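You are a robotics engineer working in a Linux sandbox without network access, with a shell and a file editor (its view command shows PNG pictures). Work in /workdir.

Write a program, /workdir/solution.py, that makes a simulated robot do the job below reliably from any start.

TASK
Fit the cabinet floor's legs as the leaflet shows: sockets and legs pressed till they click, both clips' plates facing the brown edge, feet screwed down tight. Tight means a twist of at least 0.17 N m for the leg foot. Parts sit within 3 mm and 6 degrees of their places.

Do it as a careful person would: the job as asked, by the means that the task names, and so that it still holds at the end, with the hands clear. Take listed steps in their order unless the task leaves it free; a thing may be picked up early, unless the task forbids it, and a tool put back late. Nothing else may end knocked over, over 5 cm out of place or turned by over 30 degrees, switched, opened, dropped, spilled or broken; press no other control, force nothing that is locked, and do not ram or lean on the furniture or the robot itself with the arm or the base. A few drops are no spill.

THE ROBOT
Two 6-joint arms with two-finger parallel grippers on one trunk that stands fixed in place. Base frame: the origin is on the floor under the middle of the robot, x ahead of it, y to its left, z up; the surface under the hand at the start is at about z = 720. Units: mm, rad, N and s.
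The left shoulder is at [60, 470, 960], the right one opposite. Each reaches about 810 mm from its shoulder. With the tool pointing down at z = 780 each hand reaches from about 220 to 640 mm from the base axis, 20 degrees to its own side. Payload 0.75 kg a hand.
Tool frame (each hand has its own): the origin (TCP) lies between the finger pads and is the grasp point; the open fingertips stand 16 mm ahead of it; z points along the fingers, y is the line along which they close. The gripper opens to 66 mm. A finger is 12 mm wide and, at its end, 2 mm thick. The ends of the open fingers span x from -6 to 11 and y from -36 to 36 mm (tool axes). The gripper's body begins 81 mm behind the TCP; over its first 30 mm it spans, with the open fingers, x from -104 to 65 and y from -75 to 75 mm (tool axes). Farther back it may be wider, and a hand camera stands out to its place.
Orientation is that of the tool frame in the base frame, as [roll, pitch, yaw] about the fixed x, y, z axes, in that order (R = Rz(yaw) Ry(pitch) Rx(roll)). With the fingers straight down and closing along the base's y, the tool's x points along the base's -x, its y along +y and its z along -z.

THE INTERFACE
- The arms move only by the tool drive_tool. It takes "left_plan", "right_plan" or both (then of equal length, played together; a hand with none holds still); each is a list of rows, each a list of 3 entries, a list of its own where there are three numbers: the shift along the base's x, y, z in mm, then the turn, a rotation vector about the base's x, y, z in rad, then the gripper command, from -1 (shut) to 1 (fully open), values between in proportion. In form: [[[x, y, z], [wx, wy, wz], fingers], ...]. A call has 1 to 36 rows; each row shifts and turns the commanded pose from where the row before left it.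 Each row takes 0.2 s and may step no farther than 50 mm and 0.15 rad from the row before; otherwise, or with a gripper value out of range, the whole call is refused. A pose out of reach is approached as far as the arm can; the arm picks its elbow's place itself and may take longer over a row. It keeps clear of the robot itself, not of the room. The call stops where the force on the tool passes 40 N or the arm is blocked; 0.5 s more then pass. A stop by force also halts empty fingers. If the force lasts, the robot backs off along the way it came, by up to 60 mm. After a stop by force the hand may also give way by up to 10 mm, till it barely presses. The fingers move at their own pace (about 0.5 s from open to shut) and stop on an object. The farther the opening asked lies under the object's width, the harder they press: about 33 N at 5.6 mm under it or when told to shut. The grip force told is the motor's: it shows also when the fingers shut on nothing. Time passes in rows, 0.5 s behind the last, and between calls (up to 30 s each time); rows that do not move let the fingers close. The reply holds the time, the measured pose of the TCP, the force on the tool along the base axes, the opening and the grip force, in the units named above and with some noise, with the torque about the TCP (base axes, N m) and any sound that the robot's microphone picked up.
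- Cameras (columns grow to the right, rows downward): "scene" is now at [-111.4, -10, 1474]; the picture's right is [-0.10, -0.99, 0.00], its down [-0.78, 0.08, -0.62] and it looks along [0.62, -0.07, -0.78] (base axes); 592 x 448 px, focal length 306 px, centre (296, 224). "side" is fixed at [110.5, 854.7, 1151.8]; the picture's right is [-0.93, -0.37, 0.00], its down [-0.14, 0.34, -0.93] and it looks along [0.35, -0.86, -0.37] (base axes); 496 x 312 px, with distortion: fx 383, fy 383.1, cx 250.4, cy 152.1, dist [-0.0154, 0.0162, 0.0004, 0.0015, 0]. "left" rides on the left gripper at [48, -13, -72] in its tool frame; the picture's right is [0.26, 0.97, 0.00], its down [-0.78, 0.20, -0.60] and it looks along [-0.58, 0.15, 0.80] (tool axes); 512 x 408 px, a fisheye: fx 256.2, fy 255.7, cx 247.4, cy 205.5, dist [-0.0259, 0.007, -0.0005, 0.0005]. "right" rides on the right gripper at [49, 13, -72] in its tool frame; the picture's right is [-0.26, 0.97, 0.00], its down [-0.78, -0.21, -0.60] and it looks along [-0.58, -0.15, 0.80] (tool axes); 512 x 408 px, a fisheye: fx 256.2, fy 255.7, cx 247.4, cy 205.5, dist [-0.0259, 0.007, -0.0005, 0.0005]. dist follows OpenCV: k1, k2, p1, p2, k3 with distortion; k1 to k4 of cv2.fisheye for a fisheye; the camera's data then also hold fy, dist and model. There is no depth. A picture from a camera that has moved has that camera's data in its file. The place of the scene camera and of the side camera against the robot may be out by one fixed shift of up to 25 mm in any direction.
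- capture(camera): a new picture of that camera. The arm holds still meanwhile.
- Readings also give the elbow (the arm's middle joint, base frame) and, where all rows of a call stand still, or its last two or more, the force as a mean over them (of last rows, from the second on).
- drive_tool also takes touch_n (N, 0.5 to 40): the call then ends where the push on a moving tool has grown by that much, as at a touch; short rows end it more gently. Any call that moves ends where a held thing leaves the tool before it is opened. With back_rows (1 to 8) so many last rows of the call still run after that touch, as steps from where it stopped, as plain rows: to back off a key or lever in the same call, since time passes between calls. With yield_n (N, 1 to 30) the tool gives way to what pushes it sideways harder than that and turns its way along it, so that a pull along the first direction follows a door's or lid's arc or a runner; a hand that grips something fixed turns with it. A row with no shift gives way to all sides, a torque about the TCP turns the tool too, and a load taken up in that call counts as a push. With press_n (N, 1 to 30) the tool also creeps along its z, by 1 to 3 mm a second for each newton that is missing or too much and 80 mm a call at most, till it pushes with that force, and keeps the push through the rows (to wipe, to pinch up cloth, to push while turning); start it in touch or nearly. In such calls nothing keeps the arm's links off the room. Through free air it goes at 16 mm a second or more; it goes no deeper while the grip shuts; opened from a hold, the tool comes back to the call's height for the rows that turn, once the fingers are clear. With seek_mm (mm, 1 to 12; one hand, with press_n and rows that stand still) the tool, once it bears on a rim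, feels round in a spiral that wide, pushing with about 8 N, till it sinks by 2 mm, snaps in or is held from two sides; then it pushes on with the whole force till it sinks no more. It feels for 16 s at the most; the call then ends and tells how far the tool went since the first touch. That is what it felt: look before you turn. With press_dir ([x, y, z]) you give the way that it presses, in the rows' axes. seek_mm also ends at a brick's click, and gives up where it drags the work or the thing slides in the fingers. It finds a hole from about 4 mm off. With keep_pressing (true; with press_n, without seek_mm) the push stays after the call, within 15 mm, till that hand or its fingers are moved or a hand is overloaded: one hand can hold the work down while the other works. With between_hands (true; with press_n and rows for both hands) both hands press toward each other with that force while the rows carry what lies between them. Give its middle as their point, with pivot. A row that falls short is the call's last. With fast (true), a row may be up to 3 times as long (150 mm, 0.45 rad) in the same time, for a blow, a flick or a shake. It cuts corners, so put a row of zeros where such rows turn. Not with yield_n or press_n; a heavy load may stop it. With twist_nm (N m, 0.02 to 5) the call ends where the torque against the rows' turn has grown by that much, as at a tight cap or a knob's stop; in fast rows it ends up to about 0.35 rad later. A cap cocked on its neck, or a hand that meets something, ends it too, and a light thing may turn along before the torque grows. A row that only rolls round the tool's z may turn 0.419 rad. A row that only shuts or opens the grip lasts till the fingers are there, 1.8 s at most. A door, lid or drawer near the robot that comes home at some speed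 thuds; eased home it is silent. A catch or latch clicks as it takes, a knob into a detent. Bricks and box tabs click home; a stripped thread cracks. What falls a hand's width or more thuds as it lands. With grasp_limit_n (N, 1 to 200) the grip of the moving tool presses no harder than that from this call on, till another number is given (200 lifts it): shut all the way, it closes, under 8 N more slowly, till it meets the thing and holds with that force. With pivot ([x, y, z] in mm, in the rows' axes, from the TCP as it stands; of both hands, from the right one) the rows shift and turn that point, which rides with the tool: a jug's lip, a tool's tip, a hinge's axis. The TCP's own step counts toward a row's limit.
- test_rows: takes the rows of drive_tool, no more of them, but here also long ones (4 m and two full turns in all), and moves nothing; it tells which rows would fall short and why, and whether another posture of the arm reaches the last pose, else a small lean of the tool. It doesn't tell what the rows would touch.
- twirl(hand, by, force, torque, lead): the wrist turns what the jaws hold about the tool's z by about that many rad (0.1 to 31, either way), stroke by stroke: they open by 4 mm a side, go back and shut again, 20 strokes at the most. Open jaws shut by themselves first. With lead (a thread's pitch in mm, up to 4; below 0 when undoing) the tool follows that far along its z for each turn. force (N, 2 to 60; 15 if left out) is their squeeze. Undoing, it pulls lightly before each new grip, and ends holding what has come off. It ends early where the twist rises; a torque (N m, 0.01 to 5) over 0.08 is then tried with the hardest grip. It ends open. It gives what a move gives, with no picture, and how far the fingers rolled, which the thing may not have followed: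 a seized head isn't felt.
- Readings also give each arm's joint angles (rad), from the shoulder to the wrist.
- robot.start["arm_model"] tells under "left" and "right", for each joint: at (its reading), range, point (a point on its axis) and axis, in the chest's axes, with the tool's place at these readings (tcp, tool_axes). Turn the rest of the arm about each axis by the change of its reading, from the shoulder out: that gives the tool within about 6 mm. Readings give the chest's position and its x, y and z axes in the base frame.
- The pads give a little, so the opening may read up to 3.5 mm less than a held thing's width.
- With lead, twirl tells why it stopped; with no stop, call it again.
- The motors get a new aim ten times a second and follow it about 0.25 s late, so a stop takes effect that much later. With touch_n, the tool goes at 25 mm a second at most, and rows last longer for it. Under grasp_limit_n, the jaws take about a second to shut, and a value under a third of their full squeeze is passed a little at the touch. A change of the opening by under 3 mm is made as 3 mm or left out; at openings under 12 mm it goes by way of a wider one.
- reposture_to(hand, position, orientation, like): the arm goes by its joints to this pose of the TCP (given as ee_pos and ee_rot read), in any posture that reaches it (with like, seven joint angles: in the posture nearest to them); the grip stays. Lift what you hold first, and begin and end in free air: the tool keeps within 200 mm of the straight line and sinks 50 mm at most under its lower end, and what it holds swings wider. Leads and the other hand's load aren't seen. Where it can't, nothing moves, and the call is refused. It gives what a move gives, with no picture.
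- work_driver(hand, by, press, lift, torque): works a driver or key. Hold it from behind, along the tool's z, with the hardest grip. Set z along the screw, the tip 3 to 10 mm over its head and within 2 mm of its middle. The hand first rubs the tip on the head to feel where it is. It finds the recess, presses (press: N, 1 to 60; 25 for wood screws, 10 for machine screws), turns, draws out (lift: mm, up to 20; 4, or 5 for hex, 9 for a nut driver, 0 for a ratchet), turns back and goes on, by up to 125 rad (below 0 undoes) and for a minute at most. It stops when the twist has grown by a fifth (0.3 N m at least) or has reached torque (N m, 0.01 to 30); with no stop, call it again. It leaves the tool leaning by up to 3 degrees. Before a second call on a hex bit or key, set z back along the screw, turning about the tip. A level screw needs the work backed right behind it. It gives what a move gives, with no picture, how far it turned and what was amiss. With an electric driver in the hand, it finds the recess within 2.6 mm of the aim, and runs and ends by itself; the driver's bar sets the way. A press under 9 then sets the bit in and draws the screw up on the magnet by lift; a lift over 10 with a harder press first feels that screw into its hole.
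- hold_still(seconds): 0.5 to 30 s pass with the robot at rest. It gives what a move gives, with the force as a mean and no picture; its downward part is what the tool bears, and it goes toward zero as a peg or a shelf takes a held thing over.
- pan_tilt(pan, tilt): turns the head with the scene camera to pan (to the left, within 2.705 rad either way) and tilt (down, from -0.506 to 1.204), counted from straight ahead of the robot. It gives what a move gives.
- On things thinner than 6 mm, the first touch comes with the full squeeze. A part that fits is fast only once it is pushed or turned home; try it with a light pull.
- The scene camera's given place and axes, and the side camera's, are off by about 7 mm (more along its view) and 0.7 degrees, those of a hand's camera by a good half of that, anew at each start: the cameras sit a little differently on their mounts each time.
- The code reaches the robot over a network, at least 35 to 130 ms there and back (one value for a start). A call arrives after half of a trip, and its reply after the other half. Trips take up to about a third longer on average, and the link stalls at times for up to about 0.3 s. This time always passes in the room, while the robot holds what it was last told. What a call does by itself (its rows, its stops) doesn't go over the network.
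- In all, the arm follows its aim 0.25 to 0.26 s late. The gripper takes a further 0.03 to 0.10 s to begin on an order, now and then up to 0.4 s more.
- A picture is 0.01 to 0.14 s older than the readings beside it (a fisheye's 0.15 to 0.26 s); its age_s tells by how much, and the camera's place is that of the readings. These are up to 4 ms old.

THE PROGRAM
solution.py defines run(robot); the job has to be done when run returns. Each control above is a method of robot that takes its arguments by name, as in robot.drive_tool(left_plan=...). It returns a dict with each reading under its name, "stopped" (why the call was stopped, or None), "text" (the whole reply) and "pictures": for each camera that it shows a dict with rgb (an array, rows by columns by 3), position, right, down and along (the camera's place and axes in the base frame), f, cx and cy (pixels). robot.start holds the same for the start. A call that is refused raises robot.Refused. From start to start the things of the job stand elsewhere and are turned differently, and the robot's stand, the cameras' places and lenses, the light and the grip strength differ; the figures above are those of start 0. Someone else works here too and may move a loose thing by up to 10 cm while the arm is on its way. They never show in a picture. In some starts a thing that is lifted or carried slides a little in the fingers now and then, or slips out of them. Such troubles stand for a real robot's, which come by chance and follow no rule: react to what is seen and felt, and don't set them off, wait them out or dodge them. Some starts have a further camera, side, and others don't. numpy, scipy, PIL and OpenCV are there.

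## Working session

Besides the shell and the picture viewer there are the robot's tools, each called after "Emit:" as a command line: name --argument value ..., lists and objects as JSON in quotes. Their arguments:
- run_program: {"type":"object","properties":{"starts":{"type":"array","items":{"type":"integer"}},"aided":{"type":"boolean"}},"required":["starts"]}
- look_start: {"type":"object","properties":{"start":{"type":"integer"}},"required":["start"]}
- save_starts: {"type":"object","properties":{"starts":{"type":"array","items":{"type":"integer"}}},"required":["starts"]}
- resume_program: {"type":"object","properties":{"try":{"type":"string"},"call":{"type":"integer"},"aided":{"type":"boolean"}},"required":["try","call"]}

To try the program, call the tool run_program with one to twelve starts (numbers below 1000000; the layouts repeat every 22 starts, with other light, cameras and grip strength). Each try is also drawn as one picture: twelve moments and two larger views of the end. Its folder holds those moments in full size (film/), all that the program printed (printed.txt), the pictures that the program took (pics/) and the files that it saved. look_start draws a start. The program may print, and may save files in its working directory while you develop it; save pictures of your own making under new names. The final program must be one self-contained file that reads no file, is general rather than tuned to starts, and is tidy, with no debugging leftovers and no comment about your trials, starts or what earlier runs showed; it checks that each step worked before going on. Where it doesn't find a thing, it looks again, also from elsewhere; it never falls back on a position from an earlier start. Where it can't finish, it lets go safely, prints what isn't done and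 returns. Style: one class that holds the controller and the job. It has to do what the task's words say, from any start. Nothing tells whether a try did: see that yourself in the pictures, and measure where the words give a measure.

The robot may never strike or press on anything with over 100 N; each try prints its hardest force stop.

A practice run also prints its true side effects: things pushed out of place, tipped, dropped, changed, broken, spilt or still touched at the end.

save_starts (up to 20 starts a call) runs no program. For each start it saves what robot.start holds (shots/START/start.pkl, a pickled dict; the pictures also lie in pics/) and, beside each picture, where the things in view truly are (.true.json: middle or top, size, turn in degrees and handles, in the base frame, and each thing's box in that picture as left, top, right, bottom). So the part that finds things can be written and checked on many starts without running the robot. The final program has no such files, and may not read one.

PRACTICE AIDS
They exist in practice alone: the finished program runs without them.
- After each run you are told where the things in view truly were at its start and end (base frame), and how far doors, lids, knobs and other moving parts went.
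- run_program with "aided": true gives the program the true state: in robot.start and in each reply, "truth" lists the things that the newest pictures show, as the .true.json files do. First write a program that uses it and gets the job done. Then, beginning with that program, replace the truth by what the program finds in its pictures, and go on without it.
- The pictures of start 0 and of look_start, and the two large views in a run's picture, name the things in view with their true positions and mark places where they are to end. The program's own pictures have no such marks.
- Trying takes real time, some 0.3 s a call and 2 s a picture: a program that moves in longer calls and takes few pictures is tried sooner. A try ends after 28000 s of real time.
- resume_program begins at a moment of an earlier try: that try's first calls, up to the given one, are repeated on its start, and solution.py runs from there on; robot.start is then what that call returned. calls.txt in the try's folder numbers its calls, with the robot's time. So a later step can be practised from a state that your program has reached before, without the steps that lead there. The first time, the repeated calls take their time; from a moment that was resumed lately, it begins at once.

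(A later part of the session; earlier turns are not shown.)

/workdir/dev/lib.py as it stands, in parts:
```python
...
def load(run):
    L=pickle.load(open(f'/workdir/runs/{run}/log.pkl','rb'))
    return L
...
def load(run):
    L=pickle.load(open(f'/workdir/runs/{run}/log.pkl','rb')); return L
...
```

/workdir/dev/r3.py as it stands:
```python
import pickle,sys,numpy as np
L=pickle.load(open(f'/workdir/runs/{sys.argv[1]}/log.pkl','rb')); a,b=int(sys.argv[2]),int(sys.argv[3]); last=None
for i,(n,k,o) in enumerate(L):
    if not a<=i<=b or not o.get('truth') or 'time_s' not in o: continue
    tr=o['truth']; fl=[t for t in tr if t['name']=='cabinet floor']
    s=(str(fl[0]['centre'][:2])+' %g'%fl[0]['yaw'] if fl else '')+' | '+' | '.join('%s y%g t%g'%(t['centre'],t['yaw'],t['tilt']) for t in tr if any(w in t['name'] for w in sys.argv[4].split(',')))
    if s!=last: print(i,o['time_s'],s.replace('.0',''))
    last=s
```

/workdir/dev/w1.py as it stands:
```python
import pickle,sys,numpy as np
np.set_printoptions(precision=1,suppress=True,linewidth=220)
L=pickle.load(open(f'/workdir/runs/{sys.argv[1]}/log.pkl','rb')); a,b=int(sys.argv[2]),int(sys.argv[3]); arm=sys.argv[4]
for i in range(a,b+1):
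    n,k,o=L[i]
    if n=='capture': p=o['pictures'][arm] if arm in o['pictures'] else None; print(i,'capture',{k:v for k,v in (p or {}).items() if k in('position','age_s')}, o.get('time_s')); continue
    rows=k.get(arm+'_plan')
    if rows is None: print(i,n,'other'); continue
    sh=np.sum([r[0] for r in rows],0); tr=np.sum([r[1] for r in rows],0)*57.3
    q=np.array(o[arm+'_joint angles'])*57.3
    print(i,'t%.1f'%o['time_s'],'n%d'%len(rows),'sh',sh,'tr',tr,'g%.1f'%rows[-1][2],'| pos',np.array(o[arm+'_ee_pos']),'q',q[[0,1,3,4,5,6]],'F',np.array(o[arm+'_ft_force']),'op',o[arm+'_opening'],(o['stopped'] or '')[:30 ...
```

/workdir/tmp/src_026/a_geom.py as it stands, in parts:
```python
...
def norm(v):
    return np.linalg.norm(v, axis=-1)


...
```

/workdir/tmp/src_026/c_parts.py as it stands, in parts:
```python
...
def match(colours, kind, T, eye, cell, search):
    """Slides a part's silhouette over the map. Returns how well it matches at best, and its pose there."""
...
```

```bash
cd /workdir; grep -n "!!" runs/026_start*/out.txt | cut -c1-220; awk -F'[][]' '$2>=679 && $2<=735' runs/026_start28/out.txt | cut -c1-200
```

```text
runs/026_start24/out.txt:106:[223]   !! right stopped in row 3 (right hand): it sank and bears again, or is held from two sides; the commanded pose is now the measured one None [-1.1 -0.5  3.2]
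runs/026_start26/out.txt:191:[344]   !! left stopped in row 3 (left hand): it sank and bears again, or is held from two sides; the commanded pose is now the measured one None [-2.4  0.8  4.4]
runs/026_start26/out.txt:258:[411]   !! left stopped in row 3 (left hand): it sank and bears again, or is held from two sides; the commanded pose is now the measured one None [-1.3  1.1  1.2]
runs/026_start27/out.txt:24:[100]   !! right stopped in row 3 (right hand): it sank and bears again, or is held from two sides; the commanded pose is now the measured one None [-2.  -1.3  3.1]
runs/026_start28/out.txt:117:[233]   !! right stopped in row 2 (right hand): the force on the tool passed its limit at 42 N (the readings are from after the stop); the commanded pose is now the measured one None [-9.4  0
runs/026_start28/out.txt:126:[245]   !! right stopped in row 3 (right hand): it sank and bears again, or is held from two sides; the commanded pose is now the measured one None [-2.5 -0.5  2.9]
runs/026_start28/out.txt:159:[280]   !! right stopped in row 3 (right hand): it sank and bears again, or is held from two sides; the commanded pose is now the measured one None [-1.8 -1.   4.9]
runs/026_start28/out.txt:305:[504]   !! left stopped in row 2 (left hand): the force on the tool passed its limit at 47 N (the readings are from after the stop); the commanded pose is now the measured one None [ 0.8  0.9
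runs/026_start29/out.txt:142:[283]   !! right stopped in row 3 (right hand): it sank and bears again, or is held from two sides; the commanded pose is now the measured one None [-0.6 -0.7  3.6]
runs/026_start29/out.txt:193:[355]   !! left stopped in row 3 (left hand): it sank and bears again, or is held from two sides; the commanded pose is now the measured one None [-1.3 -0.1  4.1]
runs/026_start34/out.txt:152:[292]   !! left stopped in row 3 (left hand): it sank and bears again, or is held from two sides; the commanded pose is now the measured one None [-2.4  0.9  3.4]
runs/026_start34/out.txt:168:[312]   !! left stopped in row 3 (left hand): it sank and bears again, or is held from two sides; the commanded pose is now the measured one None [-0.1  0.8  4. ]
runs/026_start42/out.txt:17:[93]   !! right stopped in row 3 (right hand): it sank and bears again, or is held from two sides; the commanded pose is now the measured one None [-0.4 -1.1  0.1]
[679]   sink 3 [ 0.21  0.07 -4.02] F [-0.8 -1.7  8.9]
[679]   inserted 4.0
[679] == foot 1  real 2917 held
[684]   floor 0.80 298 [-0.19  0.53  0.68] [-0.03  0.15 -0.33] 
[684]   foot height 9.5 score 0.78 shift [-0.23  1.04 -0.13]
[685]   home 1 [ 0.23  0.47 -0.59] 0.2 el 64
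[687]   stroke 180 of 180 lean 1 [ 0.1  -1.63 -1.26] tilt 0.4 F [ 0.7 -0.2 -3.1] Mz 0.09 op 48.4 
[690]   floor 0.83 232 [-0.23  0.64  1.06] [ 0.01  0.21 -0.32] 
[690]   foot height 8.7 score 0.74 shift [ 1.65 -0.37  1.05]
[694]   home 4 [-0.07 -0.57 -0.15] 0.4 el 63
[696]   stroke 180 of 180 lean 0 [ 0.64 -1.41 -2.17] tilt 0.7 F [0.2 1.  4. ] Mz 0.05 op 48.4 
[699]   floor 0.85 245 [-0.34  0.27  0.6 ] [-0.08 -0.1  -0.26] 
[699]   foot height 7.7 score 0.66 shift [-0.5  -1.45  0.04]
[704]   home 5 [ 0.86  0.95 -0.08] 0.2 el 64
[706]   stroke 180 of 180 lean 0 [-0.02 -3.68 -1.8 ] tilt 0.8 F [-1.8 -1.2  2.8] Mz 0.08 op 48.4 
[709]   floor 0.85 258 [-0.3   0.39  0.73] [-0.06  0.09 -0.3 ] 
[709]   foot height 6.1 score 0.72 shift [-0.35 -0.33 -0.02]
[713]   home 4 [0.05 0.38 0.03] 0.2 el 64
[715]   stroke 180 of 180 lean 0 [ 1.13 -0.7  -2.86] tilt 1.3 F [-1.6 -1.8  4.6] Mz 0.05 op 48.4 
[718]   floor 0.79 258 [-0.63  0.36  0.33] [-0.04 -0.11 -0.26] 
[718]   foot height 4.7 score 0.70 shift [-0.44  0.68 -0.22]
[721]   home 3 [ 0.25  0.22 -0.03] 0.4 el 65
[723]   stroke 179 of 180 lean 1 [0.58 0.18 9.82] tilt 1.4 F [-3.  -1.3 -9.5] Mz 0.06 op 48.4 
[726]   floor 0.82 269 [ 2.66 -1.66  0.27] [0.11 0.03 0.21] MOVED
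[726]   foot height 2.9 score 0.71 shift [ 2.75 -2.2  -0.42]
[728]   home 2 [-0.06 -0.48  1.07] 0.1 el 65
[730]   stroke 179 of 180 lean 0 [-0.64  1.41 -1.1 ] tilt 0.1 F [-0.3 -0.7  1.9] Mz 0.05 op 48.4 
[733]   floor 0.82 266 [ 0.   -0.01 -0.14] [ 0.07 -0.18  0.1 ] 
[733]   foot height 1.4 score 0.72 shift [-0.64  0.76 -0.37]
[735]   home 2 [-0.14 -0.05  1.34] 0.2 el 65
```

```bash
cd /workdir; python3 dev/w1.py 026_start28 715 726 right | cut -c1-260; python3 dev/r3.py 026_start28 715 726 foot | cut -c1-200; awk -F'[][]' '$2>=770 && $2<=872' runs/026_start28/out.txt | grep -v floor | cut -c1-200
```

```text
715 t1742.1 n33 sh [2.9 1.1 2.9] tr [   4.6    2.4 -180. ] g-1.0 | pos [ 445.  -102.   849.9] q [43.8 41.8 66.5 -0.2 70.7 91. ] F [-1.6 -1.8  4.6] op 48.4  
716 t1744.0 n1 sh [0 0 0] tr [0. 0. 0.] g0.9 | pos [ 445. -102.  850.] q [43.8 41.8 66.5 -0.2 70.7 91. ] F [ 1.1 -0.4  0.1] op 61.4  
717 t1751.4 n34 sh [-1.7  0.9 -7.7] tr [ -3.4   0.5 179.7] g0.9 | pos [ 441.7 -100.   836.9] q [ 44.2  43.6  65.8  -0.2  71.  -87.7] F [ 2.4  2.4 -0.3] op 61.4  
718 capture {'position': array([ 465.2, -143.9,  909.6]), 'age_s': 0.212} None
719 t1755.1 n14 sh [ 0.7 -2.5 11.4] tr [-0.3 -0.1  0.2] g0.9 | pos [ 445.2 -100.9  859.4] q [ 44.   41.5  65.2  -0.8  72.4 -88. ] F [1.  1.5 1.1] op 61.4  
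720 t1758.5 n14 sh [-1.4  0.1 -6.8] tr [-0.5  0.9  0. ] g0.9 | pos [ 444.2 -101.4  854.1] q [ 43.9  42.4  64.5  -0.3  73.4 -88.3] F [-0.2  0.2  1.3] op 61.4  
721 t1761.9 n14 sh [-0.5  0.4 -1.9] tr [ 0.  -0.  -0.1] g0.9 | pos [ 443.8 -100.6  851.4] q [ 44.   42.5  64.9  -0.2  72.6 -88.4] F [1.2 0.9 0.3] op 61.4  
722 t1763.7 n1 sh [0 0 0] tr [0. 0. 0.] g-1.0 | pos [ 442.4 -101.8  847.9] q [ 44.   42.9  64.9  -0.2  73.  -88.4] F [-0.2 -0.7  4.1] op 48.7  
723 t1771.3 n33 sh [ 6.9  3.5 19.8] tr [   6.5    1.7 -179.7] g-1.0 | pos [446.  -99.  857.7] q [44.  43.2 62.4 -0.3 75.1 90.9] F [-3.  -1.3 -9.5] op 48.4  
724 t1772.3 n1 sh [0 0 0] tr [0. 0. 0.] g0.9 | pos [446.5 -98.5 858.4] q [44.  43.2 62.2 -0.3 75.1 91.1] F [-1.5 -0.8 -0.7] op 61.4  
725 t1779.8 n34 sh [-2.8 -1.6 -8.7] tr [ -4.8  -4.7 179.5] g0.9 | pos [ 445.2 -101.4  845.6] q [ 44.   42.9  65.3  -0.7  71.7 -87.6] F [ 2.1  1.2 -1.4] op 61.4  
726 capture {'position': array([ 467.5, -145.3,  918.6]), 'age_s': 0.201} None
715 1742.1 [506, 39] -90 | [372, 468, 747] y-159 t0 | [579, -100, 832] y58 t1 | [513, 525, 735] y90 t0 | [444, -101, 836] y-63 t1
722 1763.7 [506, 39] -90 | [372, 468, 747] y-159 t0 | [579, -100, 832] y58 t1 | [513, 525, 735] y90 t0 | [442, -102, 836] y-63 t1
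723 1771.3 [508, 38] -90 | [372, 468, 747] y-159 t0 | [582, -97, 842] y59 t3 | [513, 525, 735] y90 t0 | [446, -99, 845] y117 t2
724 1772.3 [508, 38] -90 | [372, 468, 747] y-159 t0 | [581, -102, 831] y59 t0 | [513, 525, 735] y90 t0 | [446, -103, 834] y117 t1
[770]   sink 3 [ 1.9   0.49 -2.62] F [-2.2  2.4  9.5]
[770]   inserted 2.6
[770] == foot 2  real 3411 held
[775]   foot height 12.0 score 0.68 shift [0.41 1.21 0.21]
[776]   home 1 [-0.12  0.28  0.99] 0.4 el 39
[779]   stroke 151 of 150 lean 25 [-0.42  1.06 -1.36] tilt 0.7 F [-5.   0.3 -4.7] Mz 0.04 op 48.0 
[783]   foot height 11.7 score 0.66 shift [0.42 0.18 0.74]
[785]   home 2 [-0.17 -0.56 -0.86] 0.2 el 36
[788]   stroke 150 of 150 lean 25 [-0.13  0.33 -1.66] tilt 0.7 F [-5.4  2.  -3. ] Mz 0.08 op 48.7 
[792]   foot height 10.5 score 0.79 shift [-0.3  -1.16 -0.21]
[796]   home 4 [ 0.3   0.45 -0.53] 0.5 el 34
[798]   stroke 150 of 150 lean 25 [-0.92  0.42 -1.85] tilt 0.4 F [-5.2  0.9 -2.3] Mz 0.08 op 48.4 
[802]   foot height 8.6 score 0.80 shift [-1.    0.49  0.04]
[804]   stroke 150 of 150 lean 25 [-0.86 -1.3  -2.06] tilt 0.4 F [-4.7  1.5 -1.3] Mz 0.09 op 48.4 
[808]   foot height 6.9 score 0.81 shift [-2.15 -1.08  0.17]
[813]   home 5 [ 0.21  0.29 -0.18] 0.2 el 41
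[816]   stroke 150 of 150 lean 25 [ 0.33  1.57 -1.87] tilt 0.7 F [-3.4  0.7 -2.9] Mz 0.04 op 48.7 
[820]   foot height 5.2 score 0.75 shift [ 0.58  2.27 -0.34]
[823]   home 3 [0.21 0.58 0.29] 0.3 el 44
[826]   stroke 150 of 150 lean 26 [ 0.79  1.38 -1.57] tilt 1.2 F [-6.1  0.9 -4.1] Mz 0.08 op 48.4 
[830]   foot height 4.8 score 0.74 shift [2.22 0.95 0.06]
[832]   home 2 [-0.46 -0.32  1.09] 0.4 el 39
[835]   stroke 150 of 150 lean 26 [-0.71  0.92 -1.86] tilt 0.8 F [-4.8  1.4 -3.3] Mz 0.07 op 48.4 
[839]   foot height 3.5 score 0.80 shift [-0.84 -0.32 -0.05]
[844]   home 5 [-0.53  1.81 -3.13] 0.6 el 40
[847]   stroke 150 of 150 lean 25 [-0.37  1.19 -1.61] tilt 0.6 F [-5.5  2.  -2.6] Mz 0.11 op 48.7 
[851]   foot height 2.2 score 0.72 shift [0.29 0.97 0.11]
[856]   home 5 [ 0.29  0.79 -0.7 ] 0.1 el 40
[858]   stroke 61 of 150 lean 25 [ 0.65 -1.1  -0.51] tilt 0.7 F [-0.8 -0.1 -3. ] Mz -0.12 op 48.4 STOP
[861]   foot height 2.1 score 0.79 shift [-0.3  -0.75  0.06]
[865]   home 4 [0.74 0.15 0.77] 0.3 el 40
[867]   stroke 0 of 150 lean 25 [-0.19  0.54 -0.09] tilt 0.5 F [-1.8  2.  -3.5] Mz -0.06 op 48.4 STOP
[870]   foot height 1.6 score 0.73 shift [-1.29  1.    0.08]
[872] == foot 0  real 3943 
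[872]   next 0.5s left cost 0.0 foot(-135 431 -1 t5 h-1 q2.1 k0.0) lean 0 op 66 -> goal [-68. 140.  81.] tilt 0 tool head -179 lean 0
```

```bash
cd /workdir; cat > dev/st1.py <<'E'
import re,sys,glob,numpy as np
R=[]
for f in sorted(glob.glob(f'runs/{sys.argv[1]}_start*/out.txt')):
    for l in open(f):
        m=re.match(r'\[(\d+)\]\s+stroke (-?\d+) of (-?\d+) lean (\d+) \[(.*?)\] tilt (\S+) F \[(.*?)\] Mz (\S+) op (\S+)',l)
        if m and int(m[3])>=40:
            d=np.array(m[5].split(),float); F=np.array(m[7].split(),float); R.append((f.split('/')[1],int(m[1]),int(m[2]),int(m[4]),*d,*F))
A=np.array([r[1:] for r in R],float); print(len(A))
for nm,sel in (('upright',A[:,2]<3),('lean',A[:,2]>=3)):
    B=A[sel]; print(nm,len(B))
    for k,n in zip(range(3,9),'dx dy dz Fx Fy Fz'.split()): print('  ',n,np.percentile(B[:,k],[0,2,10,50,90,98,100]).round(1))
for r in R:
    if r[6]>1.5 or r[9]<-7 or np.hypot(r[7],r[8])>7: print(r)
E
python3 dev/st1.py 026
```

```text
387
upright 209
   dx [-3.8 -2.7 -1.4 -0.1  1.   1.7  2.6]
   dy [-3.7 -2.4 -1.3 -0.   1.   1.9  2.9]
   dz [-3.5 -2.2 -2.  -1.4  0.   0.1  9.8]
   Fx [-5.9 -4.3 -3.  -0.3  2.   3.7  4.5]
   Fy [-6.1 -4.6 -2.4 -0.1  2.1  3.6  5. ]
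   Fz [-9.5 -7.9 -5.5  1.1  7.2  9.9 10.9]
lean 178
   dx [-2.7 -1.9 -1.1 -0.1  0.7  1.3  2.9]
   dy [-2.6 -1.9 -1.   0.1  1.   1.7  3.2]
   dz [-2.8 -2.6 -1.9 -1.   0.1  0.5  0.7]
   Fx [-8.6 -7.1 -5.9 -4.2 -1.6  1.   2.1]
   Fy [-5.6 -5.3 -4.7 -0.   2.8  3.6  4.9]
   Fz [-5.  -4.5 -3.2 -0.2  1.9  5.1  5.9]
('026_start22', 424, 179, 0, np.float64(-3.29), np.float64(-0.28), np.float64(-0.61), np.float64(-1.3), np.float64(-0.6), np.float64(-7.6))
('026_start22', 729, 178, 1, np.float64(2.52), np.float64(2.71), np.float64(-0.74), np.float64(-2.6), np.float64(4.4), np.float64(-7.9))
('026_start24', 717, 131, 35, np.float64(-0.44), np.float64(0.23), np.float64(-1.59), np.float64(-7.1), np.float64(2.8), np.float64(-0.1))
('026_start24', 732, 130, 34, np.float64(0.17), np.float64(-0.25), np.float64(-1.95), np.float64(-6.3), np.float64(3.4), np.float64(0.3))
('026_start24', 802, 179, 0, np.float64(-2.28), np.float64(0.06), np.float64(-1.35), np.float64(1.6), np.float64(-1.8), np.float64(-9.0))
('026_start25', 663, 140, 15, np.float64(-2.67), np.float64(-2.36), np.float64(-1.53), np.float64(-8.6), np.float64(3.3), np.float64(5.2))
('026_start25', 784, 179, 1, np.float64(-0.83), np.float64(1.99), np.float64(-1.16), np.float64(-1.2), np.float64(1.4), np.float64(-7.4))
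('026_start26', 663, 139, 20, np.float64(0.26), np.float64(-0.5), np.float64(-0.69), np.float64(-5.2), np.float64(-5.2), np.float64(2.0))
('026_start26', 770, 180, 0, np.float64(0.68), np.float64(0.96), np.float64(-2.1), np.float64(-5.9), np.float64(-4.6), np.float64(6.7))
('026_start26', 780, 179, 0, np.float64(0.63), np.float64(-1.02), np.float64(-1.52), np.float64(-4.2), np.float64(-6.1), np.float64(4.4))
('026_start28', 636, 120, 40, np.float64(-0.02), np.float64(1.61), np.float64(0.51), np.float64(-4.8), np.float64(-5.5), np.float64(1.1))
('026_start28', 723, 179, 1, np.float64(0.58), np.float64(0.18), np.float64(9.82), np.float64(-3.0), np.float64(-1.3), np.float64(-9.5))
('026_start29', 693, 180, 0, np.float64(-2.8), np.float64(0.68), np.float64(3.08), np.float64(1.0), np.float64(0.0), np.float64(-7.1))
('026_start30', 801, 180, 0, np.float64(0.37), np.float64(-0.21), np.float64(-0.76), np.float64(2.0), np.float64(-0.5), np.float64(-7.7))
('026_start31', 443, 160, 20, np.float64(0.44), np.float64(0.73), np.float64(-0.68), np.float64(-5.6), np.float64(-5.0), np.float64(-3.3))
('026_start31', 450, 161, 20, np.float64(0.47), np.float64(-0.13), np.float64(-0.24), np.float64(-5.9), np.float64(-4.3), np.float64(-2.0))
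('026_start31', 456, 159, 20, np.float64(0.66), np.float64(-2.59), np.float64(-0.58), np.float64(-7.4), np.float64(-5.1), np.float64(2.3))
('026_start31', 461, 160, 20, np.float64(-0.37), np.float64(-0.37), np.float64(-0.54), np.float64(-6.0), np.float64(-4.9), np.float64(-0.5))
('026_start31', 541, 180, 1, np.float64(-1.26), np.float64(-0.85), np.float64(-0.99), np.float64(-0.3), np.float64(1.9), np.float64(-8.3))
('026_start31', 794, 180, 0, np.float64(-1.26), np.float64(0.18), np.float64(-1.5), np.float64(-1.5), np.float64(-0.6), np.float64(-7.6))
('026_start34', 471, 129, 30, np.float64(0.14), np.float64(-0.97), np.float64(-1.24), np.float64(-7.1), np.float64(-5.6), np.float64(2.0))
('026_start34', 476, 130, 30, np.float64(0.17), np.float64(-0.99), np.float64(-1.36), np.float64(-5.7), np.float64(-4.9), np.float64(-0.6))
('026_start34', 493, 129, 30, np.float64(-0.14), np.float64(-1.34), np.float64(-1.75), np.float64(-5.2), np.float64(-4.7), np.float64(0.4))
('026_start34', 503, 129, 30, np.float64(0.3), np.float64(-0.52), np.float64(-1.95), np.float64(-6.4), np.float64(-4.7), np.float64(2.7))
('026_start34', 508, 130, 30, np.float64(-0.1), np.float64(-0.92), np.float64(-1.68), np.float64(-5.6), np.float64(-4.7), np.float64(-0.1))
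('026_start34', 513, 130, 30, np.float64(-0.37), np.float64(-1.08), np.float64(-1.38), np.float64(-6.1), np.float64(-5.4), np.float64(1.0))
('026_start34', 526, 131, 30, np.float64(-0.19), np.float64(0.46), np.float64(-1.45), np.float64(-6.3), np.float64(-5.5), np.float64(0.1))
('026_start34', 588, 179, 0, np.float64(-0.36), np.float64(-1.09), np.float64(-1.43), np.float64(0.2), np.float64(-0.2), np.float64(-7.5))
('026_start34', 604, 180, 0, np.float64(0.23), np.float64(-1.17), np.float64(-1.01), np.float64(-4.8), np.float64(-5.4), np.float64(4.1))
('026_start42', 525, 110, 30, np.float64(0.05), np.float64(-0.53), np.float64(-0.5), np.float64(-5.2), np.float64(-4.7), np.float64(0.8))
('026_start42', 530, 110, 30, np.float64(0.5), np.float64(-0.6), np.float64(0.35), np.float64(-5.7), np.float64(-4.3), np.float64(-0.1))
('026_start42', 742, 150, 20, np.float64(0.03), np.float64(0.34), np.float64(-1.7), np.float64(-8.0), np.float64(3.1), np.float64(0.0))
('026_start42', 878, 180, 1, np.float64(-1.34), np.float64(-0.42), np.float64(-0.94), np.float64(0.2), np.float64(-0.6), np.float64(-7.6))
('026_start42', 887, 180, 1, np.float64(-0.61), np.float64(0.3), np.float64(-1.1), np.float64(1.5), np.float64(-1.7), np.float64(-8.1))
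```

```bash
cd /workdir; cat dev/cover.py; cat dev/wrap.py; python3 - <<'E'
import pickle,glob,numpy as np
L=pickle.load(open('runs/026_start32/log.pkl','rb'))
print(L[0][2]['truth'][:3] if 'truth' in L[0][2] else L[0][2].keys())
print([t['name'] for t in L[5][2]['truth']])
E
```

```text
rows=pickle.load(open('/workdir/tmp/layouts.pkl','rb')); mode,share=sys.argv[4],int(sys.argv[5]); rng=np.random.default_rng(share); K={k.name:k for k in KINDS}
J.leaflet.local=pose([172,0,-21],turn(-60*DEG*Y)); n=bad=0; stats=[]
for s,k,c,yaw,tilt,f,fy in rows[share::2]:
    kind=K[k]; J.floor=pose([f[0]+4.75,f[1],750])
    for a in J.arms: a.offsets=rng.normal(0,1.2*DEG,6); a.held=None
    for rep in range(5 if mode=='holds' else 1):
        places=[p for p in P if p.kind is kind]; pl=places[rng.integers(len(places))]; idx=[p is pl for p in P].index(True)
        for j,p in enumerate(P): p.filled=p.done=j<idx
        T=pose(c,turn(rng.uniform(0,7)*Z)@turn(tilt*DEG*Y)@turn(rng.uniform(0,7)*Z))
        part=loose_part(kind,T,2,1.*(kind is LEG)); J.loose=[part]; n+=1
        if mode=='holds':
            ok=sum(len(J.holds(a,part,True).T) for a in J.arms)>0
        else:
            t=time.time(); r=J.plan_next(pl); ok=r is not None; stats.append((k,time.time()-t,r.cost if ok else np.inf))
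        if not ok: bad+=1; print(s,pdesc(J,part),c,'hole',pl.hole,flush=True)
print(n,bad)
for k in K:
    v=np.array([x[1:] for x in stats if x[0]==k])
    if len(v): print(k,np.percentile(v[:,0],[50,90,100]),np.percentile(np.minimum(v[:,1],99),[50,90,97]))

import pickle,time,traceback
np.set_printoptions(precision=2, suppress=True, linewidth=170)
def say(*a):
    with open('out.txt','a') as f: print('[%d]'%(len(LOG)-1),*a,file=f)
LOG=[]
def _strip(o):
    o=dict(o)
    if o.get('pictures'): o['pictures']={c:{k:v for k,v in p.items() if k!='rgb'} for c,p in o['pictures'].items()}
    return o
class Proxy:
    def __init__(s,r): s.r=r; s.start=r.start; s.Refused=r.Refused; LOG.append(('start',{},_strip(r.start))); s.truth=r.start.get('truth',[])
    def __getattr__(s,name):
        def f(**kw):
            if len(LOG)>1700: raise Exception('call cap')
            o=getattr(s.r,name)(**kw); LOG.append((name,kw,_strip(o)))
            if o.get('truth'): s.truth=o['truth']
            return o
        return f
def save(): pickle.dump(LOG,open('log.pkl','wb'))
def true_pose(t):
    return np.array(t['centre'],float)
def near(r,name,p): return min((t for t in r.truth if t['name']==name),key=lambda t:norm(np.array(t['centre'])[:2]-p[:2]))
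def brief(t): return '%s %s yaw %g tilt %g z %s'%(t['name'],t['centre'],t['yaw'],t['tilt'],t['foot_top_z'])
[{'name': 'toe-kick clip', 'centre': [514.0, 284.0, 739.0], 'size': [40.0, 42.0, 15.0], 'yaw': -119.0, 'tilt': 0, 'foot_top_z': [732.0, 747.0]}, {'name': 'toe-kick clip', 'centre': [448.0, -282.0, 739.0], 'size': [40.0, 42.0, 15.0], 'yaw': 170.0, 'tilt': 0, 'foot_top_z': [732.0, 747.0]}, {'name': 'leg socket', 'centre': [340.0, 202.0, 743.0], 'size': [55.0, 55.0, 35.0], 'yaw': -15.0, 'tilt': 32, 'foot_top_z': [707.0, 778.0]}]
['toe-kick clip', 'toe-kick clip', 'leg socket', 'cabinet leg', 'leg foot', 'leg socket', 'cabinet leg', 'leg foot', 'leg socket', 'cabinet leg', 'leg foot', 'leg socket', 'cabinet leg', 'leg foot', 'cabinet floor', 'cabinet legs kit board']
```

```bash
cd /workdir; cat > dev/mv1.py <<'E'
import pickle,glob,numpy as np,sys
for d in sorted(glob.glob('runs/0[12][0-9]_start*/log.pkl')):
    if not any(x in d for x in sys.argv[1:]): continue
    L=pickle.load(open(d,'rb')); prev=None; hands={}
    for i,(n,k,o) in enumerate(L):
        for h in('left','right'):
            if h+'_ee_pos' in o: hands.setdefault(h,[]).append(np.array(o[h+'_ee_pos']))
        tr=o.get('truth')
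        if not tr: continue
        cur=[(t['name'],np.array(t['centre']),t['yaw'],t['tilt']) for t in tr if t['name'] in('toe-kick clip','leg socket','cabinet leg','leg foot')]
        if prev is not None:
            gone=[p for p in prev if not any(c[0]==p[0] and np.linalg.norm(c[1]-p[1])<8 for c in cur)]
            new=[c for c in cur if not any(c[0]==p[0] and np.linalg.norm(c[1]-p[1])<8 for p in prev)]
            H=np.array([x for h in hands for x in hands[h][-3:]])
            for g in gone:
                for c in new:
                    if c[0]==g[0] and np.linalg.norm(c[1]-g[1])<130 and abs(c[1][2]-g[1][2])<20 and np.linalg.norm(H-g[1],axis=1).min()>45 and np.linalg.norm(H-c[1],axis=1).min()>45:
                        sh=np.array([60,470*np.sign(c[1][1])])
                        print(d.split('/')[1],i,g[0],g[1],g[2],g[3],'->',c[1],c[2],c[3],'d%.0f'%np.linalg.norm(c[1]-g[1]),'r%.0f'%np.linalg.norm(c[1][:2]-sh),'hand %.0f'%np.linalg.norm(H-g[1],axis=1).min())
        prev=cur
E
python3 dev/mv1.py 017 021 024 026 016 | sed 's/\. / /g'
```

```text
017_start1 539 toe-kick clip [ 427 -193  739.] 18.0 0 -> [ 490 -199  739.] 25.0 0 d63 r508 hand 67
021_start12 203 leg socket [455 -69 769.] -57.0 24 -> [445 -72 767.] -60.0 24 d11 r554 hand 149
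021_start12 204 leg socket [445 -72 767.] -60.0 24 -> [456 -69 770.] -57.0 24 d12 r564 hand 155
021_start12 205 leg socket [456 -69 770.] -57.0 24 -> [445 -72 768.] -60.0 24 d12 r554 hand 148
021_start12 207 leg socket [447 -72 769.] -59.0 24 -> [436 -74 768.] -62.0 24 d11 r546 hand 148
021_start12 209 leg socket [436 -74 767.] -62.0 24 -> [428 -75 771.] -64.0 24 d9 r540 hand 151
021_start12 210 leg socket [428 -75 771.] -64.0 24 -> [436 -75 767.] -61.0 24 d9 r545 hand 156
021_start14 313 leg socket [520 193 777.] -89.0 3 -> [510 149 772.] -65.0 8 d45 r553 hand 127
021_start14 313 leg socket [525 -87 760.] -89.0 4 -> [ 627 -105  756.] -65.0 8 d104 r674 hand 233
021_start14 313 leg socket [525 -87 760.] -89.0 4 -> [ 505 -163  774.] -65.0 8 d80 r541 hand 233
021_start14 315 leg socket [510 149 772.] -65.0 8 -> [506 150 759.] -65.0 2 d14 r549 hand 117
021_start14 315 leg socket [ 627 -105  756.] -65.0 8 -> [ 625 -105  765.] -65.0 2 d9 r673 hand 312
021_start14 317 leg socket [507 149 759.] -65.0 2 -> [513 129 760.] -63.0 3 d21 r567 hand 115
021_start14 317 leg socket [ 626 -105  765.] -65.0 2 -> [ 641 -121  764.] -63.0 3 d22 r678 hand 292
021_start14 317 leg socket [ 503 -163  770.] -65.0 2 -> [ 520 -183  771.] -63.0 3 d26 r542 hand 268
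021_start14 318 leg socket [ 641 -121  764.] -63.0 3 -> [ 634 -117  766.] -64.0 2 d8 r674 hand 314
021_start14 318 leg socket [ 520 -183  771.] -63.0 3 -> [ 512 -177  770.] -64.0 2 d10 r539 hand 293
021_start14 329 leg socket [391  78 773.] -59.0 12 -> [384  76 792.] -58.0 9 d20 r510 hand 130
021_start14 331 leg socket [ 632 -113  771.] -63.0 2 -> [ 607 -161  767.] -57.0 3 d54 r628 hand 264
021_start14 331 cabinet leg [ 538 -297  748.] -170.0 90 -> [ 558 -309  748.] 78.0 90 d23 r523 hand 389
021_start14 331 leg socket [384  76 792.] -58.0 9 -> [341   2 775.] -52.0 12 d87 r546 hand 71
021_start14 331 leg socket [ 511 -176  772.] -63.0 2 -> [ 607 -161  767.] -57.0 3 d97 r628 hand 263
021_start14 331 leg socket [ 511 -176  772.] -63.0 2 -> [ 493 -236  773.] -57.0 3 d63 r492 hand 263
021_start14 332 leg socket [ 607 -161  767.] -57.0 3 -> [ 605 -150  771.] -57.0 3 d12 r632 hand 287
021_start14 332 leg socket [ 493 -236  773.] -57.0 3 -> [ 491 -224  772.] -57.0 3 d12 r496 hand 320
021_start14 334 leg socket [ 605 -150  771.] -57.0 3 -> [ 601 -180  768.] -49.0 3 d30 r614 hand 268
021_start14 334 cabinet leg [ 558 -309  748.] 77.0 90 -> [ 570 -312  748.] 62.0 90 d12 r534 hand 365
021_start14 334 leg socket [341  15 795.] -53.0 9 -> [316 -55 777.] -44.0 13 d76 r488 hand 53
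021_start14 334 leg socket [ 491 -224  772.] -57.0 3 -> [ 601 -180  768.] -49.0 3 d119 r614 hand 257
021_start14 334 leg socket [ 491 -224  772.] -57.0 3 -> [ 499 -270  775.] -49.0 3 d47 r482 hand 257
021_start6 195 leg socket [583 180 757.] 90.0 0 -> [577 185 773.] 91.0 3 d18 r590 hand 139
021_start6 196 leg socket [580 -95 759.] -89.0 3 -> [ 610 -136  761.] -87.0 6 d51 r643 hand 270
021_start6 196 leg socket [580 -95 759.] -89.0 3 -> [ 474 -143  762.] 93.0 6 d116 r528 hand 270
021_start6 196 cabinet leg [ 327 -366  741.] 180.0 106 -> [ 318 -366  739.] -180.0 106 d9 r278 hand 469
021_start6 196 leg socket [577 185 773.] 91.0 3 -> [596 143 787.] 93.0 5 d48 r628 hand 132
021_start6 196 leg socket [444 -97 759.] 91.0 4 -> [ 474 -143  762.] 93.0 6 d55 r528 hand 244
021_start7 117 leg socket [ 294 -417  738.] -163.0 5 -> [ 333 -504  737.] 164.0 0 d95 r275 hand 69
021_start8 173 leg socket [363 245 749.] 143.0 0 -> [345 303 749.] 144.0 0 d61 r330 hand 76
021_start9 193 leg foot [485 277 747.] 82.0 0 -> [413 270 747.] 84.0 0 d72 r406 hand 186
024_start11 32 leg socket [ 433 -304  749.] -152.0 0 -> [ 439 -403  749.] -145.0 24 d99 r385 hand 105
024_start14 173 cabinet leg [402 408 748.] -178.0 90 -> [393 344 748.] -128.0 90 d65 r356 hand 144
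024_start15 677 toe-kick clip [389 180 781.] -92.0 0 -> [390 179 789.] -92.0 1 d8 r440 hand 159
024_start15 677 leg socket [396 180 756.] -91.0 0 -> [397 179 764.] -91.0 1 d8 r445 hand 166
024_start15 677 cabinet leg [532 178 793.] -166.0 1 -> [533 177 801.] -166.0 0 d8 r556 hand 58
024_start15 677 leg socket [532 178 757.] -91.0 1 -> [533 177 765.] -91.0 0 d8 r556 hand 94
024_start15 678 toe-kick clip [390 179 789.] -92.0 1 -> [391 180 781.] -89.0 0 d8 r440 hand 155
024_start15 678 leg socket [397 179 764.] -91.0 1 -> [397 180 756.] -91.0 0 d8 r445 hand 160
024_start15 678 cabinet leg [533 177 801.] -166.0 0 -> [533 178 793.] -166.0 1 d8 r556 hand 50
024_start15 678 leg socket [533 177 765.] -91.0 0 -> [533 177 757.] -91.0 1 d8 r556 hand 86
024_start17 174 leg socket [ 582 -199  757.] 90.0 0 -> [ 579 -208  757.] 88.0 0 d9 r581 hand 262
024_start17 967 toe-kick clip [ 434 -204  781.] -95.0 0 -> [ 435 -202  790.] -95.0 2 d9 r461 hand 158
024_start17 967 leg socket [ 441 -204  756.] 88.0 0 -> [ 442 -204  765.] 88.0 2 d9 r465 hand 165
024_start17 967 cabinet leg [ 576 -211  793.] -122.0 1 -> [ 579 -208  802.] -122.0 2 d10 r581 hand 58
024_start17 967 cabinet leg [ 441 -204  793.] -71.0 0 -> [ 442 -203  801.] -71.0 2 d8 r466 hand 146
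024_start17 967 leg socket [ 576 -210  757.] 88.0 1 -> [ 578 -209  766.] 88.0 2 d9 r580 hand 94
024_start17 968 toe-kick clip [ 435 -202  790.] -95.0 2 -> [ 435 -204  781.] -98.0 0 d9 r460 hand 153
024_start17 968 leg socket [ 442 -204  765.] 88.0 2 -> [ 442 -204  756.] 88.0 0 d9 r465 hand 159
024_start17 968 cabinet leg [ 579 -208  802.] -122.0 2 -> [ 578 -210  793.] -122.0 1 d9 r580 hand 49
024_start17 968 cabinet leg [ 442 -203  801.] -71.0 2 -> [ 442 -204  793.] -71.0 0 d8 r465 hand 143
024_start17 968 leg socket [ 578 -209  766.] 88.0 2 -> [ 578 -210  757.] 88.0 1 d9 r580 hand 85
024_start17 1010 toe-kick clip [ 430 -202  792.] -99.0 2 -> [ 431 -203  781.] -102.0 0 d11 r457 hand 158
024_start17 1010 leg socket [ 437 -204  767.] 87.0 2 -> [ 437 -205  756.] 87.0 0 d11 r461 hand 163
024_start17 1010 cabinet leg [ 574 -209  804.] -123.0 3 -> [ 573 -212  793.] -123.0 0 d11 r574 hand 49
024_start17 1010 cabinet leg [ 437 -202  803.] -72.0 2 -> [ 437 -205  793.] -72.0 0 d10 r461 hand 147
024_start17 1010 leg socket [ 573 -211  768.] 87.0 3 -> [ 573 -212  757.] 87.0 0 d11 r574 hand 85
024_start19 711 toe-kick clip [419 -58 782.] -91.0 1 -> [422 -57 790.] -91.0 2 d9 r549 hand 68
024_start19 711 cabinet leg [426 -58 793.] 178.0 1 -> [428 -57 801.] 179.0 2 d8 r553 hand 57
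024_start19 711 leg socket [426 -57 757.] -92.0 1 -> [428 -58 765.] -91.0 2 d8 r552 hand 93
024_start19 711 leg foot [562 -60 831.] -100.0 1 -> [564 -58 839.] -100.0 2 d8 r651 hand 136
024_start19 712 toe-kick clip [422 -57 790.] -91.0 2 -> [421 -58 782.] -92.0 0 d8 r548 hand 60
024_start19 712 cabinet leg [428 -57 801.] 179.0 2 -> [428 -58 793.] 179.0 0 d8 r552 hand 49
024_start19 712 leg socket [428 -58 765.] -91.0 2 -> [428 -58 757.] -91.0 0 d8 r552 hand 85
024_start19 712 leg foot [564 -58 839.] -100.0 2 -> [563 -61 831.] -100.0 1 d9 r648 hand 136
024_start20 770 cabinet leg [ 578 -104  794.] -106.0 5 -> [ 585 -112  798.] -108.0 17 d11 r635 hand 89
024_start20 770 leg foot [ 580 -108  840.] 17.0 5 -> [ 593 -123  842.] 7.0 17 d20 r636 hand 45
024_start20 772 leg foot [ 593 -123  842.] 6.0 17 -> [ 593 -131  841.] 3.0 21 d8 r632 hand 49
024_start20 774 leg socket [ 580 -105  766.] -93.0 21 -> [ 551 -102  777.] 54.0 101 d31 r614 hand 89
024_start20 928 leg socket [ 548 -103  806.] 54.0 101 -> [ 576 -101  788.] 82.0 2 d33 r634 hand 81
024_start20 929 cabinet leg [ 577 -101  824.] 67.0 2 -> [ 578 -101  813.] 65.0 0 d11 r636 hand 47
024_start20 929 leg socket [ 576 -101  788.] 82.0 2 -> [ 578 -101  777.] 81.0 0 d11 r636 hand 83
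024_start20 931 cabinet leg [ 578 -101  813.] 65.0 0 -> [579 -94 807.] 66.0 0 d9 r641 hand 51
024_start20 931 leg socket [ 578 -101  777.] 81.0 0 -> [579 -94 771.] 82.0 0 d9 r641 hand 87
024_start20 1006 cabinet leg [576 -95 798.] 74.0 6 -> [ 581 -102  797.] 74.0 5 d9 r638 hand 59
024_start20 1196 cabinet leg [573 -97 796.] 73.0 6 -> [583 -91 799.] 77.0 17 d12 r646 hand 66
024_start20 1386 leg foot [576 -75 837.] 77.0 18 -> [580 -86 838.] 81.0 12 d12 r646 hand 61
024_start20 1520 cabinet leg [ 572 -101  794.] 73.0 2 -> [ 563 -105  794.] 72.0 4 d10 r621 hand 95
024_start20 1520 leg foot [ 571 -100  832.] 79.0 2 -> [ 561 -106  833.] 78.0 4 d12 r619 hand 70
024_start20 2200 cabinet leg [ 564 -108  793.] 72.0 0 -> [ 590 -181  774.] 14.0 95 d80 r604 hand 96
024_start20 2797 leg socket [ 576 -146  809.] 9.0 95 -> [ 564 -107  794.] -147.0 2 d43 r621 hand 84
024_start20 2798 leg socket [ 564 -107  794.] -147.0 2 -> [ 566 -105  784.] -147.0 1 d10 r624 hand 79
024_start20 2852 leg socket [ 562 -105  769.] -95.0 6 -> [599 -72 776.] -140.0 103 d50 r670 hand 87
024_start23 68 leg socket [ 531 -285  749.] 168.0 0 -> [ 461 -327  750.] 175.0 6 d82 r426 hand 69
024_start8 708 toe-kick clip [388  81 781.] -89.0 0 -> [397  79 781.] -84.0 0 d9 r516 hand 162
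024_start8 708 leg socket [531  80 757.] 90.0 2 -> [539  77 762.] 88.0 12 d10 r620 hand 105
024_start8 708 leg socket [531  80 757.] 90.0 2 -> [404  79 756.] 88.0 0 d127 r521 hand 105
024_start8 708 cabinet leg [395  81 793.] 90.0 0 -> [404  79 793.] 89.0 0 d9 r521 hand 150
024_start8 708 leg socket [395  81 756.] 90.0 0 -> [404  79 756.] 88.0 0 d9 r521 hand 171
026_start28 723 toe-kick clip [ 436 -101  782.] -93.0 1 -> [ 439 -101  793.] -92.0 2 d11 r529 hand 66
026_start28 723 leg socket [ 578 -101  757.] -90.0 1 -> [ 581 -101  768.] -90.0 3 d11 r638 hand 163
026_start28 723 leg foot [ 579 -100  832.] 58.0 1 -> [582 -97 842.] 59.0 3 d11 r642 hand 135
026_start28 723 cabinet leg [ 578 -101  793.] 138.0 1 -> [582 -99 804.] 139.0 3 d12 r640 hand 146
026_start28 723 leg socket [ 442 -100  757.] 89.0 1 -> [ 446 -101  768.] 90.0 2 d12 r534 hand 91
026_start28 724 toe-kick clip [ 439 -101  793.] -92.0 2 -> [ 439 -102  782.] -94.0 1 d11 r528 hand 55
026_start28 724 leg socket [ 581 -101  768.] -90.0 3 -> [ 581 -102  757.] -90.0 0 d11 r638 hand 160
026_start28 724 leg foot [582 -97 842.] 59.0 3 -> [ 581 -102  831.] 59.0 0 d12 r638 hand 136
026_start28 724 cabinet leg [582 -99 804.] 139.0 3 -> [ 581 -102  793.] 139.0 0 d11 r638 hand 146
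026_start28 724 leg socket [ 446 -101  768.] 90.0 2 -> [ 445 -102  757.] 90.0 1 d11 r533 hand 80
026_start29 729 leg foot [335 394 747.] -70.0 0 -> [379 349 747.] -67.0 0 d63 r341 hand 72
026_start29 730 leg foot [379 349 747.] -67.0 0 -> [389 339 747.] -66.0 0 d14 r354 hand 98
026_start32 243 cabinet leg [702 377 736.] 11.0 90 -> [773 374 736.] -144.0 90 d71 r719 hand 95
```

```bash
cd /workdir; python3 - <<'E'
import pickle,numpy as np
rows=pickle.load(open('tmp/layouts.pkl','rb'))
import collections
for k in('socket','leg','clip','foot'):
    R=[(np.hypot(c[0]-60,abs(c[1])-470),s,c,yaw,tilt) for s,kk,c,yaw,tilt,f,fy in rows if kk==k]
    R.sort(key=lambda r:-r[0]); print(k,len(R),[('%.0f'%r[0],r[1],list(map(int,r[2])),r[3],r[4]) for r in R[:6]])
    print('  near',[('%.0f'%r[0],r[1],list(map(int,r[2]))) for r in R[-3:]])
E
```

```text
socket 80 [('674', 12, [694, 241, 738], 37.0, 3), ('665', 16, [697, -279, 737], 133.0, 25), ('648', 3, [704, 398, 737], 50.0, 25), ('630', 4, [643, -230, 741], -36.0, 34), ('626', 16, [683, 404, 742], 69.0, 37), ('622', 19, [681, 435, 742], -49.0, 37)]
  near [('268', 8, [323, -521, 738]), ('251', 14, [308, 508, 737]), ('243', 7, [297, -417, 738])]
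leg 80 [('649', 10, [702, 377, 736], 11.0, 90), ('648', 10, [642, -184, 748], 169.0, 90), ('634', 10, [665, -282, 748], -12.0, 90), ('629', 2, [647, 244, 748], -105.0, 90), ('620', 9, [662, -320, 748], 12.0, 90), ('603', 6, [662, 503, 743], 90.0, 78)]
  near [('256', 1, [308, 408, 748]), ('251', 1, [292, -374, 746]), ('245', 11, [303, 441, 736])]
clip 40 [('701', 5, [701, -186, 727], -109.0, 0), ('658', 2, [692, -287, 734], -11.0, 19), ('647', 13, [640, -183, 734], 19.0, 16), ('646', 19, [663, -237, 739], 47.0, 0), ('602', 4, [636, 295, 736], 70.0, 24), ('600', 18, [642, 323, 739], -21.0, 0)]
  near [('280', 18, [337, -432, 735]), ('275', 1, [334, 497, 734]), ('264', 14, [299, 359, 740])]
foot 80 [('658', 17, [689, 277, 735], 113.0, 0), ('651', 5, [688, -298, 737], 91.0, 50), ('651', 8, [695, -328, 735], -109.0, 180), ('643', 14, [691, 344, 735], -93.0, 180), ('630', 7, [639, -222, 737], -73.0, 50), ('625', 3, [657, -285, 747], -4.0, 0)]
  near [('242', 4, [302, 479, 747]), ('241', 15, [299, 503, 735]), ('237', 13, [280, 382, 737])]
```

```bash
cd /workdir; (python3 dev/mock.py 026_start32 296 /workdir/tmp/dbg2.py; python3 dev/mock.py 026_start27 390 /workdir/tmp/dbg2.py) 2>&1 | cut -c1-200; grep -n "\[49[5-9]\]\|\[50[0-9]\]\|\[51[0-6]\]" runs/026_start28/out.txt | cut -c1-220; python3 dev/r3.py 026_start28 495 516 clip | cut -c1-200; cat dev/r2.py; nproc
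```

```text
leg 2 leaflet [170.94  52.34 -20.4 ] [305. 216.   6.]
leg(116 -230 -4 t89 h156 q0.6 k1.5) [ 641.99 -178.68  745.79]
left elbow off 0.3 strain ok 0 effort ok 0 holds 0
right elbow off 0.1 strain ok 137 effort ok 101 holds 0
   w32 lean 20 head 21 slant 0.24 lo e0.7 [('blocks', np.float64(-2.0)), ('board', np.float64(-0.7)), ('floor', np.float64(1.0))]
   w32 lean 20 head 21 slant -0.24 hi e0.6 [('blocks', np.float64(-2.2)), ('board', np.float64(-0.2)), ('leg3', np.float64(1.1))]
   w32 lean 17 head 34 slant -0.24 hi e2.9 [('blocks', np.float64(-3.4)), ('board', np.float64(-0.3)), ('table', np.float64(11.7))]
   w32 lean 24 head 13 slant -0.24 hi e1.0 [('blocks', np.float64(-3.4)), ('board', np.float64(-0.6)), ('leg3', np.float64(8.3))]
   w32 lean 24 head 13 slant 0.24 lo e1.1 [('blocks', np.float64(-3.5)), ('board', np.float64(-1.3)), ('leg3', np.float64(9.4))]
leg(265 324 -15 t88 h-57 q0.6 k2.0) [769.19 380.63 734.98]
left elbow off 0.3 strain ok 14 effort ok 8 holds 0
   w32 lean 34 head 6 slant -0.51 hi e3.6 [('table', np.float64(-5.5)), ('leaflet', np.float64(-1.2)), ('board', np.float64(12.8))]
   w32 lean 46 head -20 slant 0.51 lo e4.4 [('table', np.float64(-6.2)), ('board', np.float64(6.1)), ('leaflet', np.float64(21.0))]
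   w32 lean 48 head 14 slant 0.71 lo e8.4 [('table', np.float64(-10.3)), ('board', np.float64(-4.5)), ('leaflet', np.float64(-2.1))]
   w32 lean 54 head -28 slant 0.51 lo e4.1 [('table', np.float64(-10.6)), ('board', np.float64(-5.1)), ('loose foot', np.float64(6.7))]
   w32 lean 54 head -28 slant -0.51 hi e3.9 [('table', np.float64(-10.9)), ('loose foot', np.float64(-10.6)), ('board', np.float64(-9.2))]
right elbow off 0.1 strain ok 0 effort ok 0 holds 0

clip 0 leaflet [171.93  26.67 -19.44] [305. 216.   6.]
clip(193 -274 -23 t1 h-19 q0.6 k0.0) [ 711.14 -182.98  726.48]
left elbow off 0.4 strain ok 0 effort ok 0 holds 0
right elbow off -0.2 strain ok 0 effort ok 0 holds 0

300:[495] == square 1 real 2042
301:[497]   floor 0.76 326 [0.24 0.11 0.16] [ 0.48 -0.09  0.01] 
302:[497]   clip -1.2 [445.29 -99.45 781.72] [([437.0, -101.0, 782.0], -91.0), ([507.0, 40.0, 741.0], -90.0)]
303:[497] == clip 0  real 2049 
304:[497]   next 0.2s left cost 3.5 clip(-42 240 -10 t11 h-81 q2.2 k0.0) lean 10 op 52 -> goal [-68. 140.  32.] tilt 0 tool head -15 lean 10
305:[504]   !! left stopped in row 2 (left hand): the force on the tool passed its limit at 47 N (the readings are from after the stop); the commanded pose is now the measured one None [ 0.8  0.9 -0.8]
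306:[507]   pick False score 0.65 [-0.82 -1.78 -1.13 -5.93 -0.15  0.52] 52.1
307:[507] == clip 0  real 2078 
308:[507]   next 1.7s left cost 2.1 clip(-43 238 -11 t5 h-94 q2.3 k0.0) lean 0 op 32 -> goal [-65.  40.   7.] tilt 0 tool head -12 lean 0
309:[516]   pick True score 0.54 [-0.02  0.18  0.97 -4.47 -1.72  0.38] 12.1
310:[516] == clip 0  real 2097 held
311:[516]   put left cost 0.0 held lean 0 op 0 -> goal [-65.  40.   7.] tilt 0 tool head -12 lean 0
495 1125.8 [507, 40] -90 | [468, 286, 739] y176 t0 | [437, -101, 782] y-91 t0
498 1140.4  | [468, 286, 739] y176 t0 | [437, -101, 782] y-91 t0
499 1145.3 [507, 40] -90 | [468, 286, 739] y176 t0 | [437, -101, 782] y-91 t0
515 1167.9 [507, 40] -90 | [468, 287, 740] y170 t1 | [437, -101, 782] y-91 t0
516 1169.7 [507, 40] -90 | [465, 286, 779] y170 t1 | [437, -101, 782] y-91 t0
PARTS='abc'
exec(open('/workdir/dev/lib.py').read())
run=sys.argv[1]; ids=[int(a) for a in sys.argv[2].split(',')]
half=int(sys.argv[3]) if len(sys.argv)>3 else 0
V,F=views_of(run); K={k.name:k for k in KINDS}; ims=[]
for v in V:
    if v.i not in ids: continue
    fits=[]; t=''
    for n,T in v.notes:
        if n in K: f=fit_pose([v],K[n],T,[1e-3]*3+[1e-5]*3,(2,)); fits.append(f); t+=' %s %.2f'%(n,f.score) if f.count else ''
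        elif n=='floor': fits.append(fit_pose([v],floor_shape(),T,[1e-3]*3+[1e-5]*3,(2,)))
    v.rgb=255*(v.rgb/255)**.7
    if half:
        c=project(v,min((T for n,T in v.notes if n in K),key=lambda T:norm(T[:3,3]-v.tool[:3,3]))[:3,3]).astype(int); sc=max(1,round(210/half))
        ims.append(label(draw(v,fits,(c[0]-half,c[1]-half,c[0]+half,c[1]+half),sc),'%d %s%s'%(v.i,v.tag.split('/')[0],t[:30])))
    else: ims.append(label(draw(v,fits,None,1),'%d %s%s'%(v.i,v.tag.split('/')[0],t[:40])))
sheet(ims,3)
2
```

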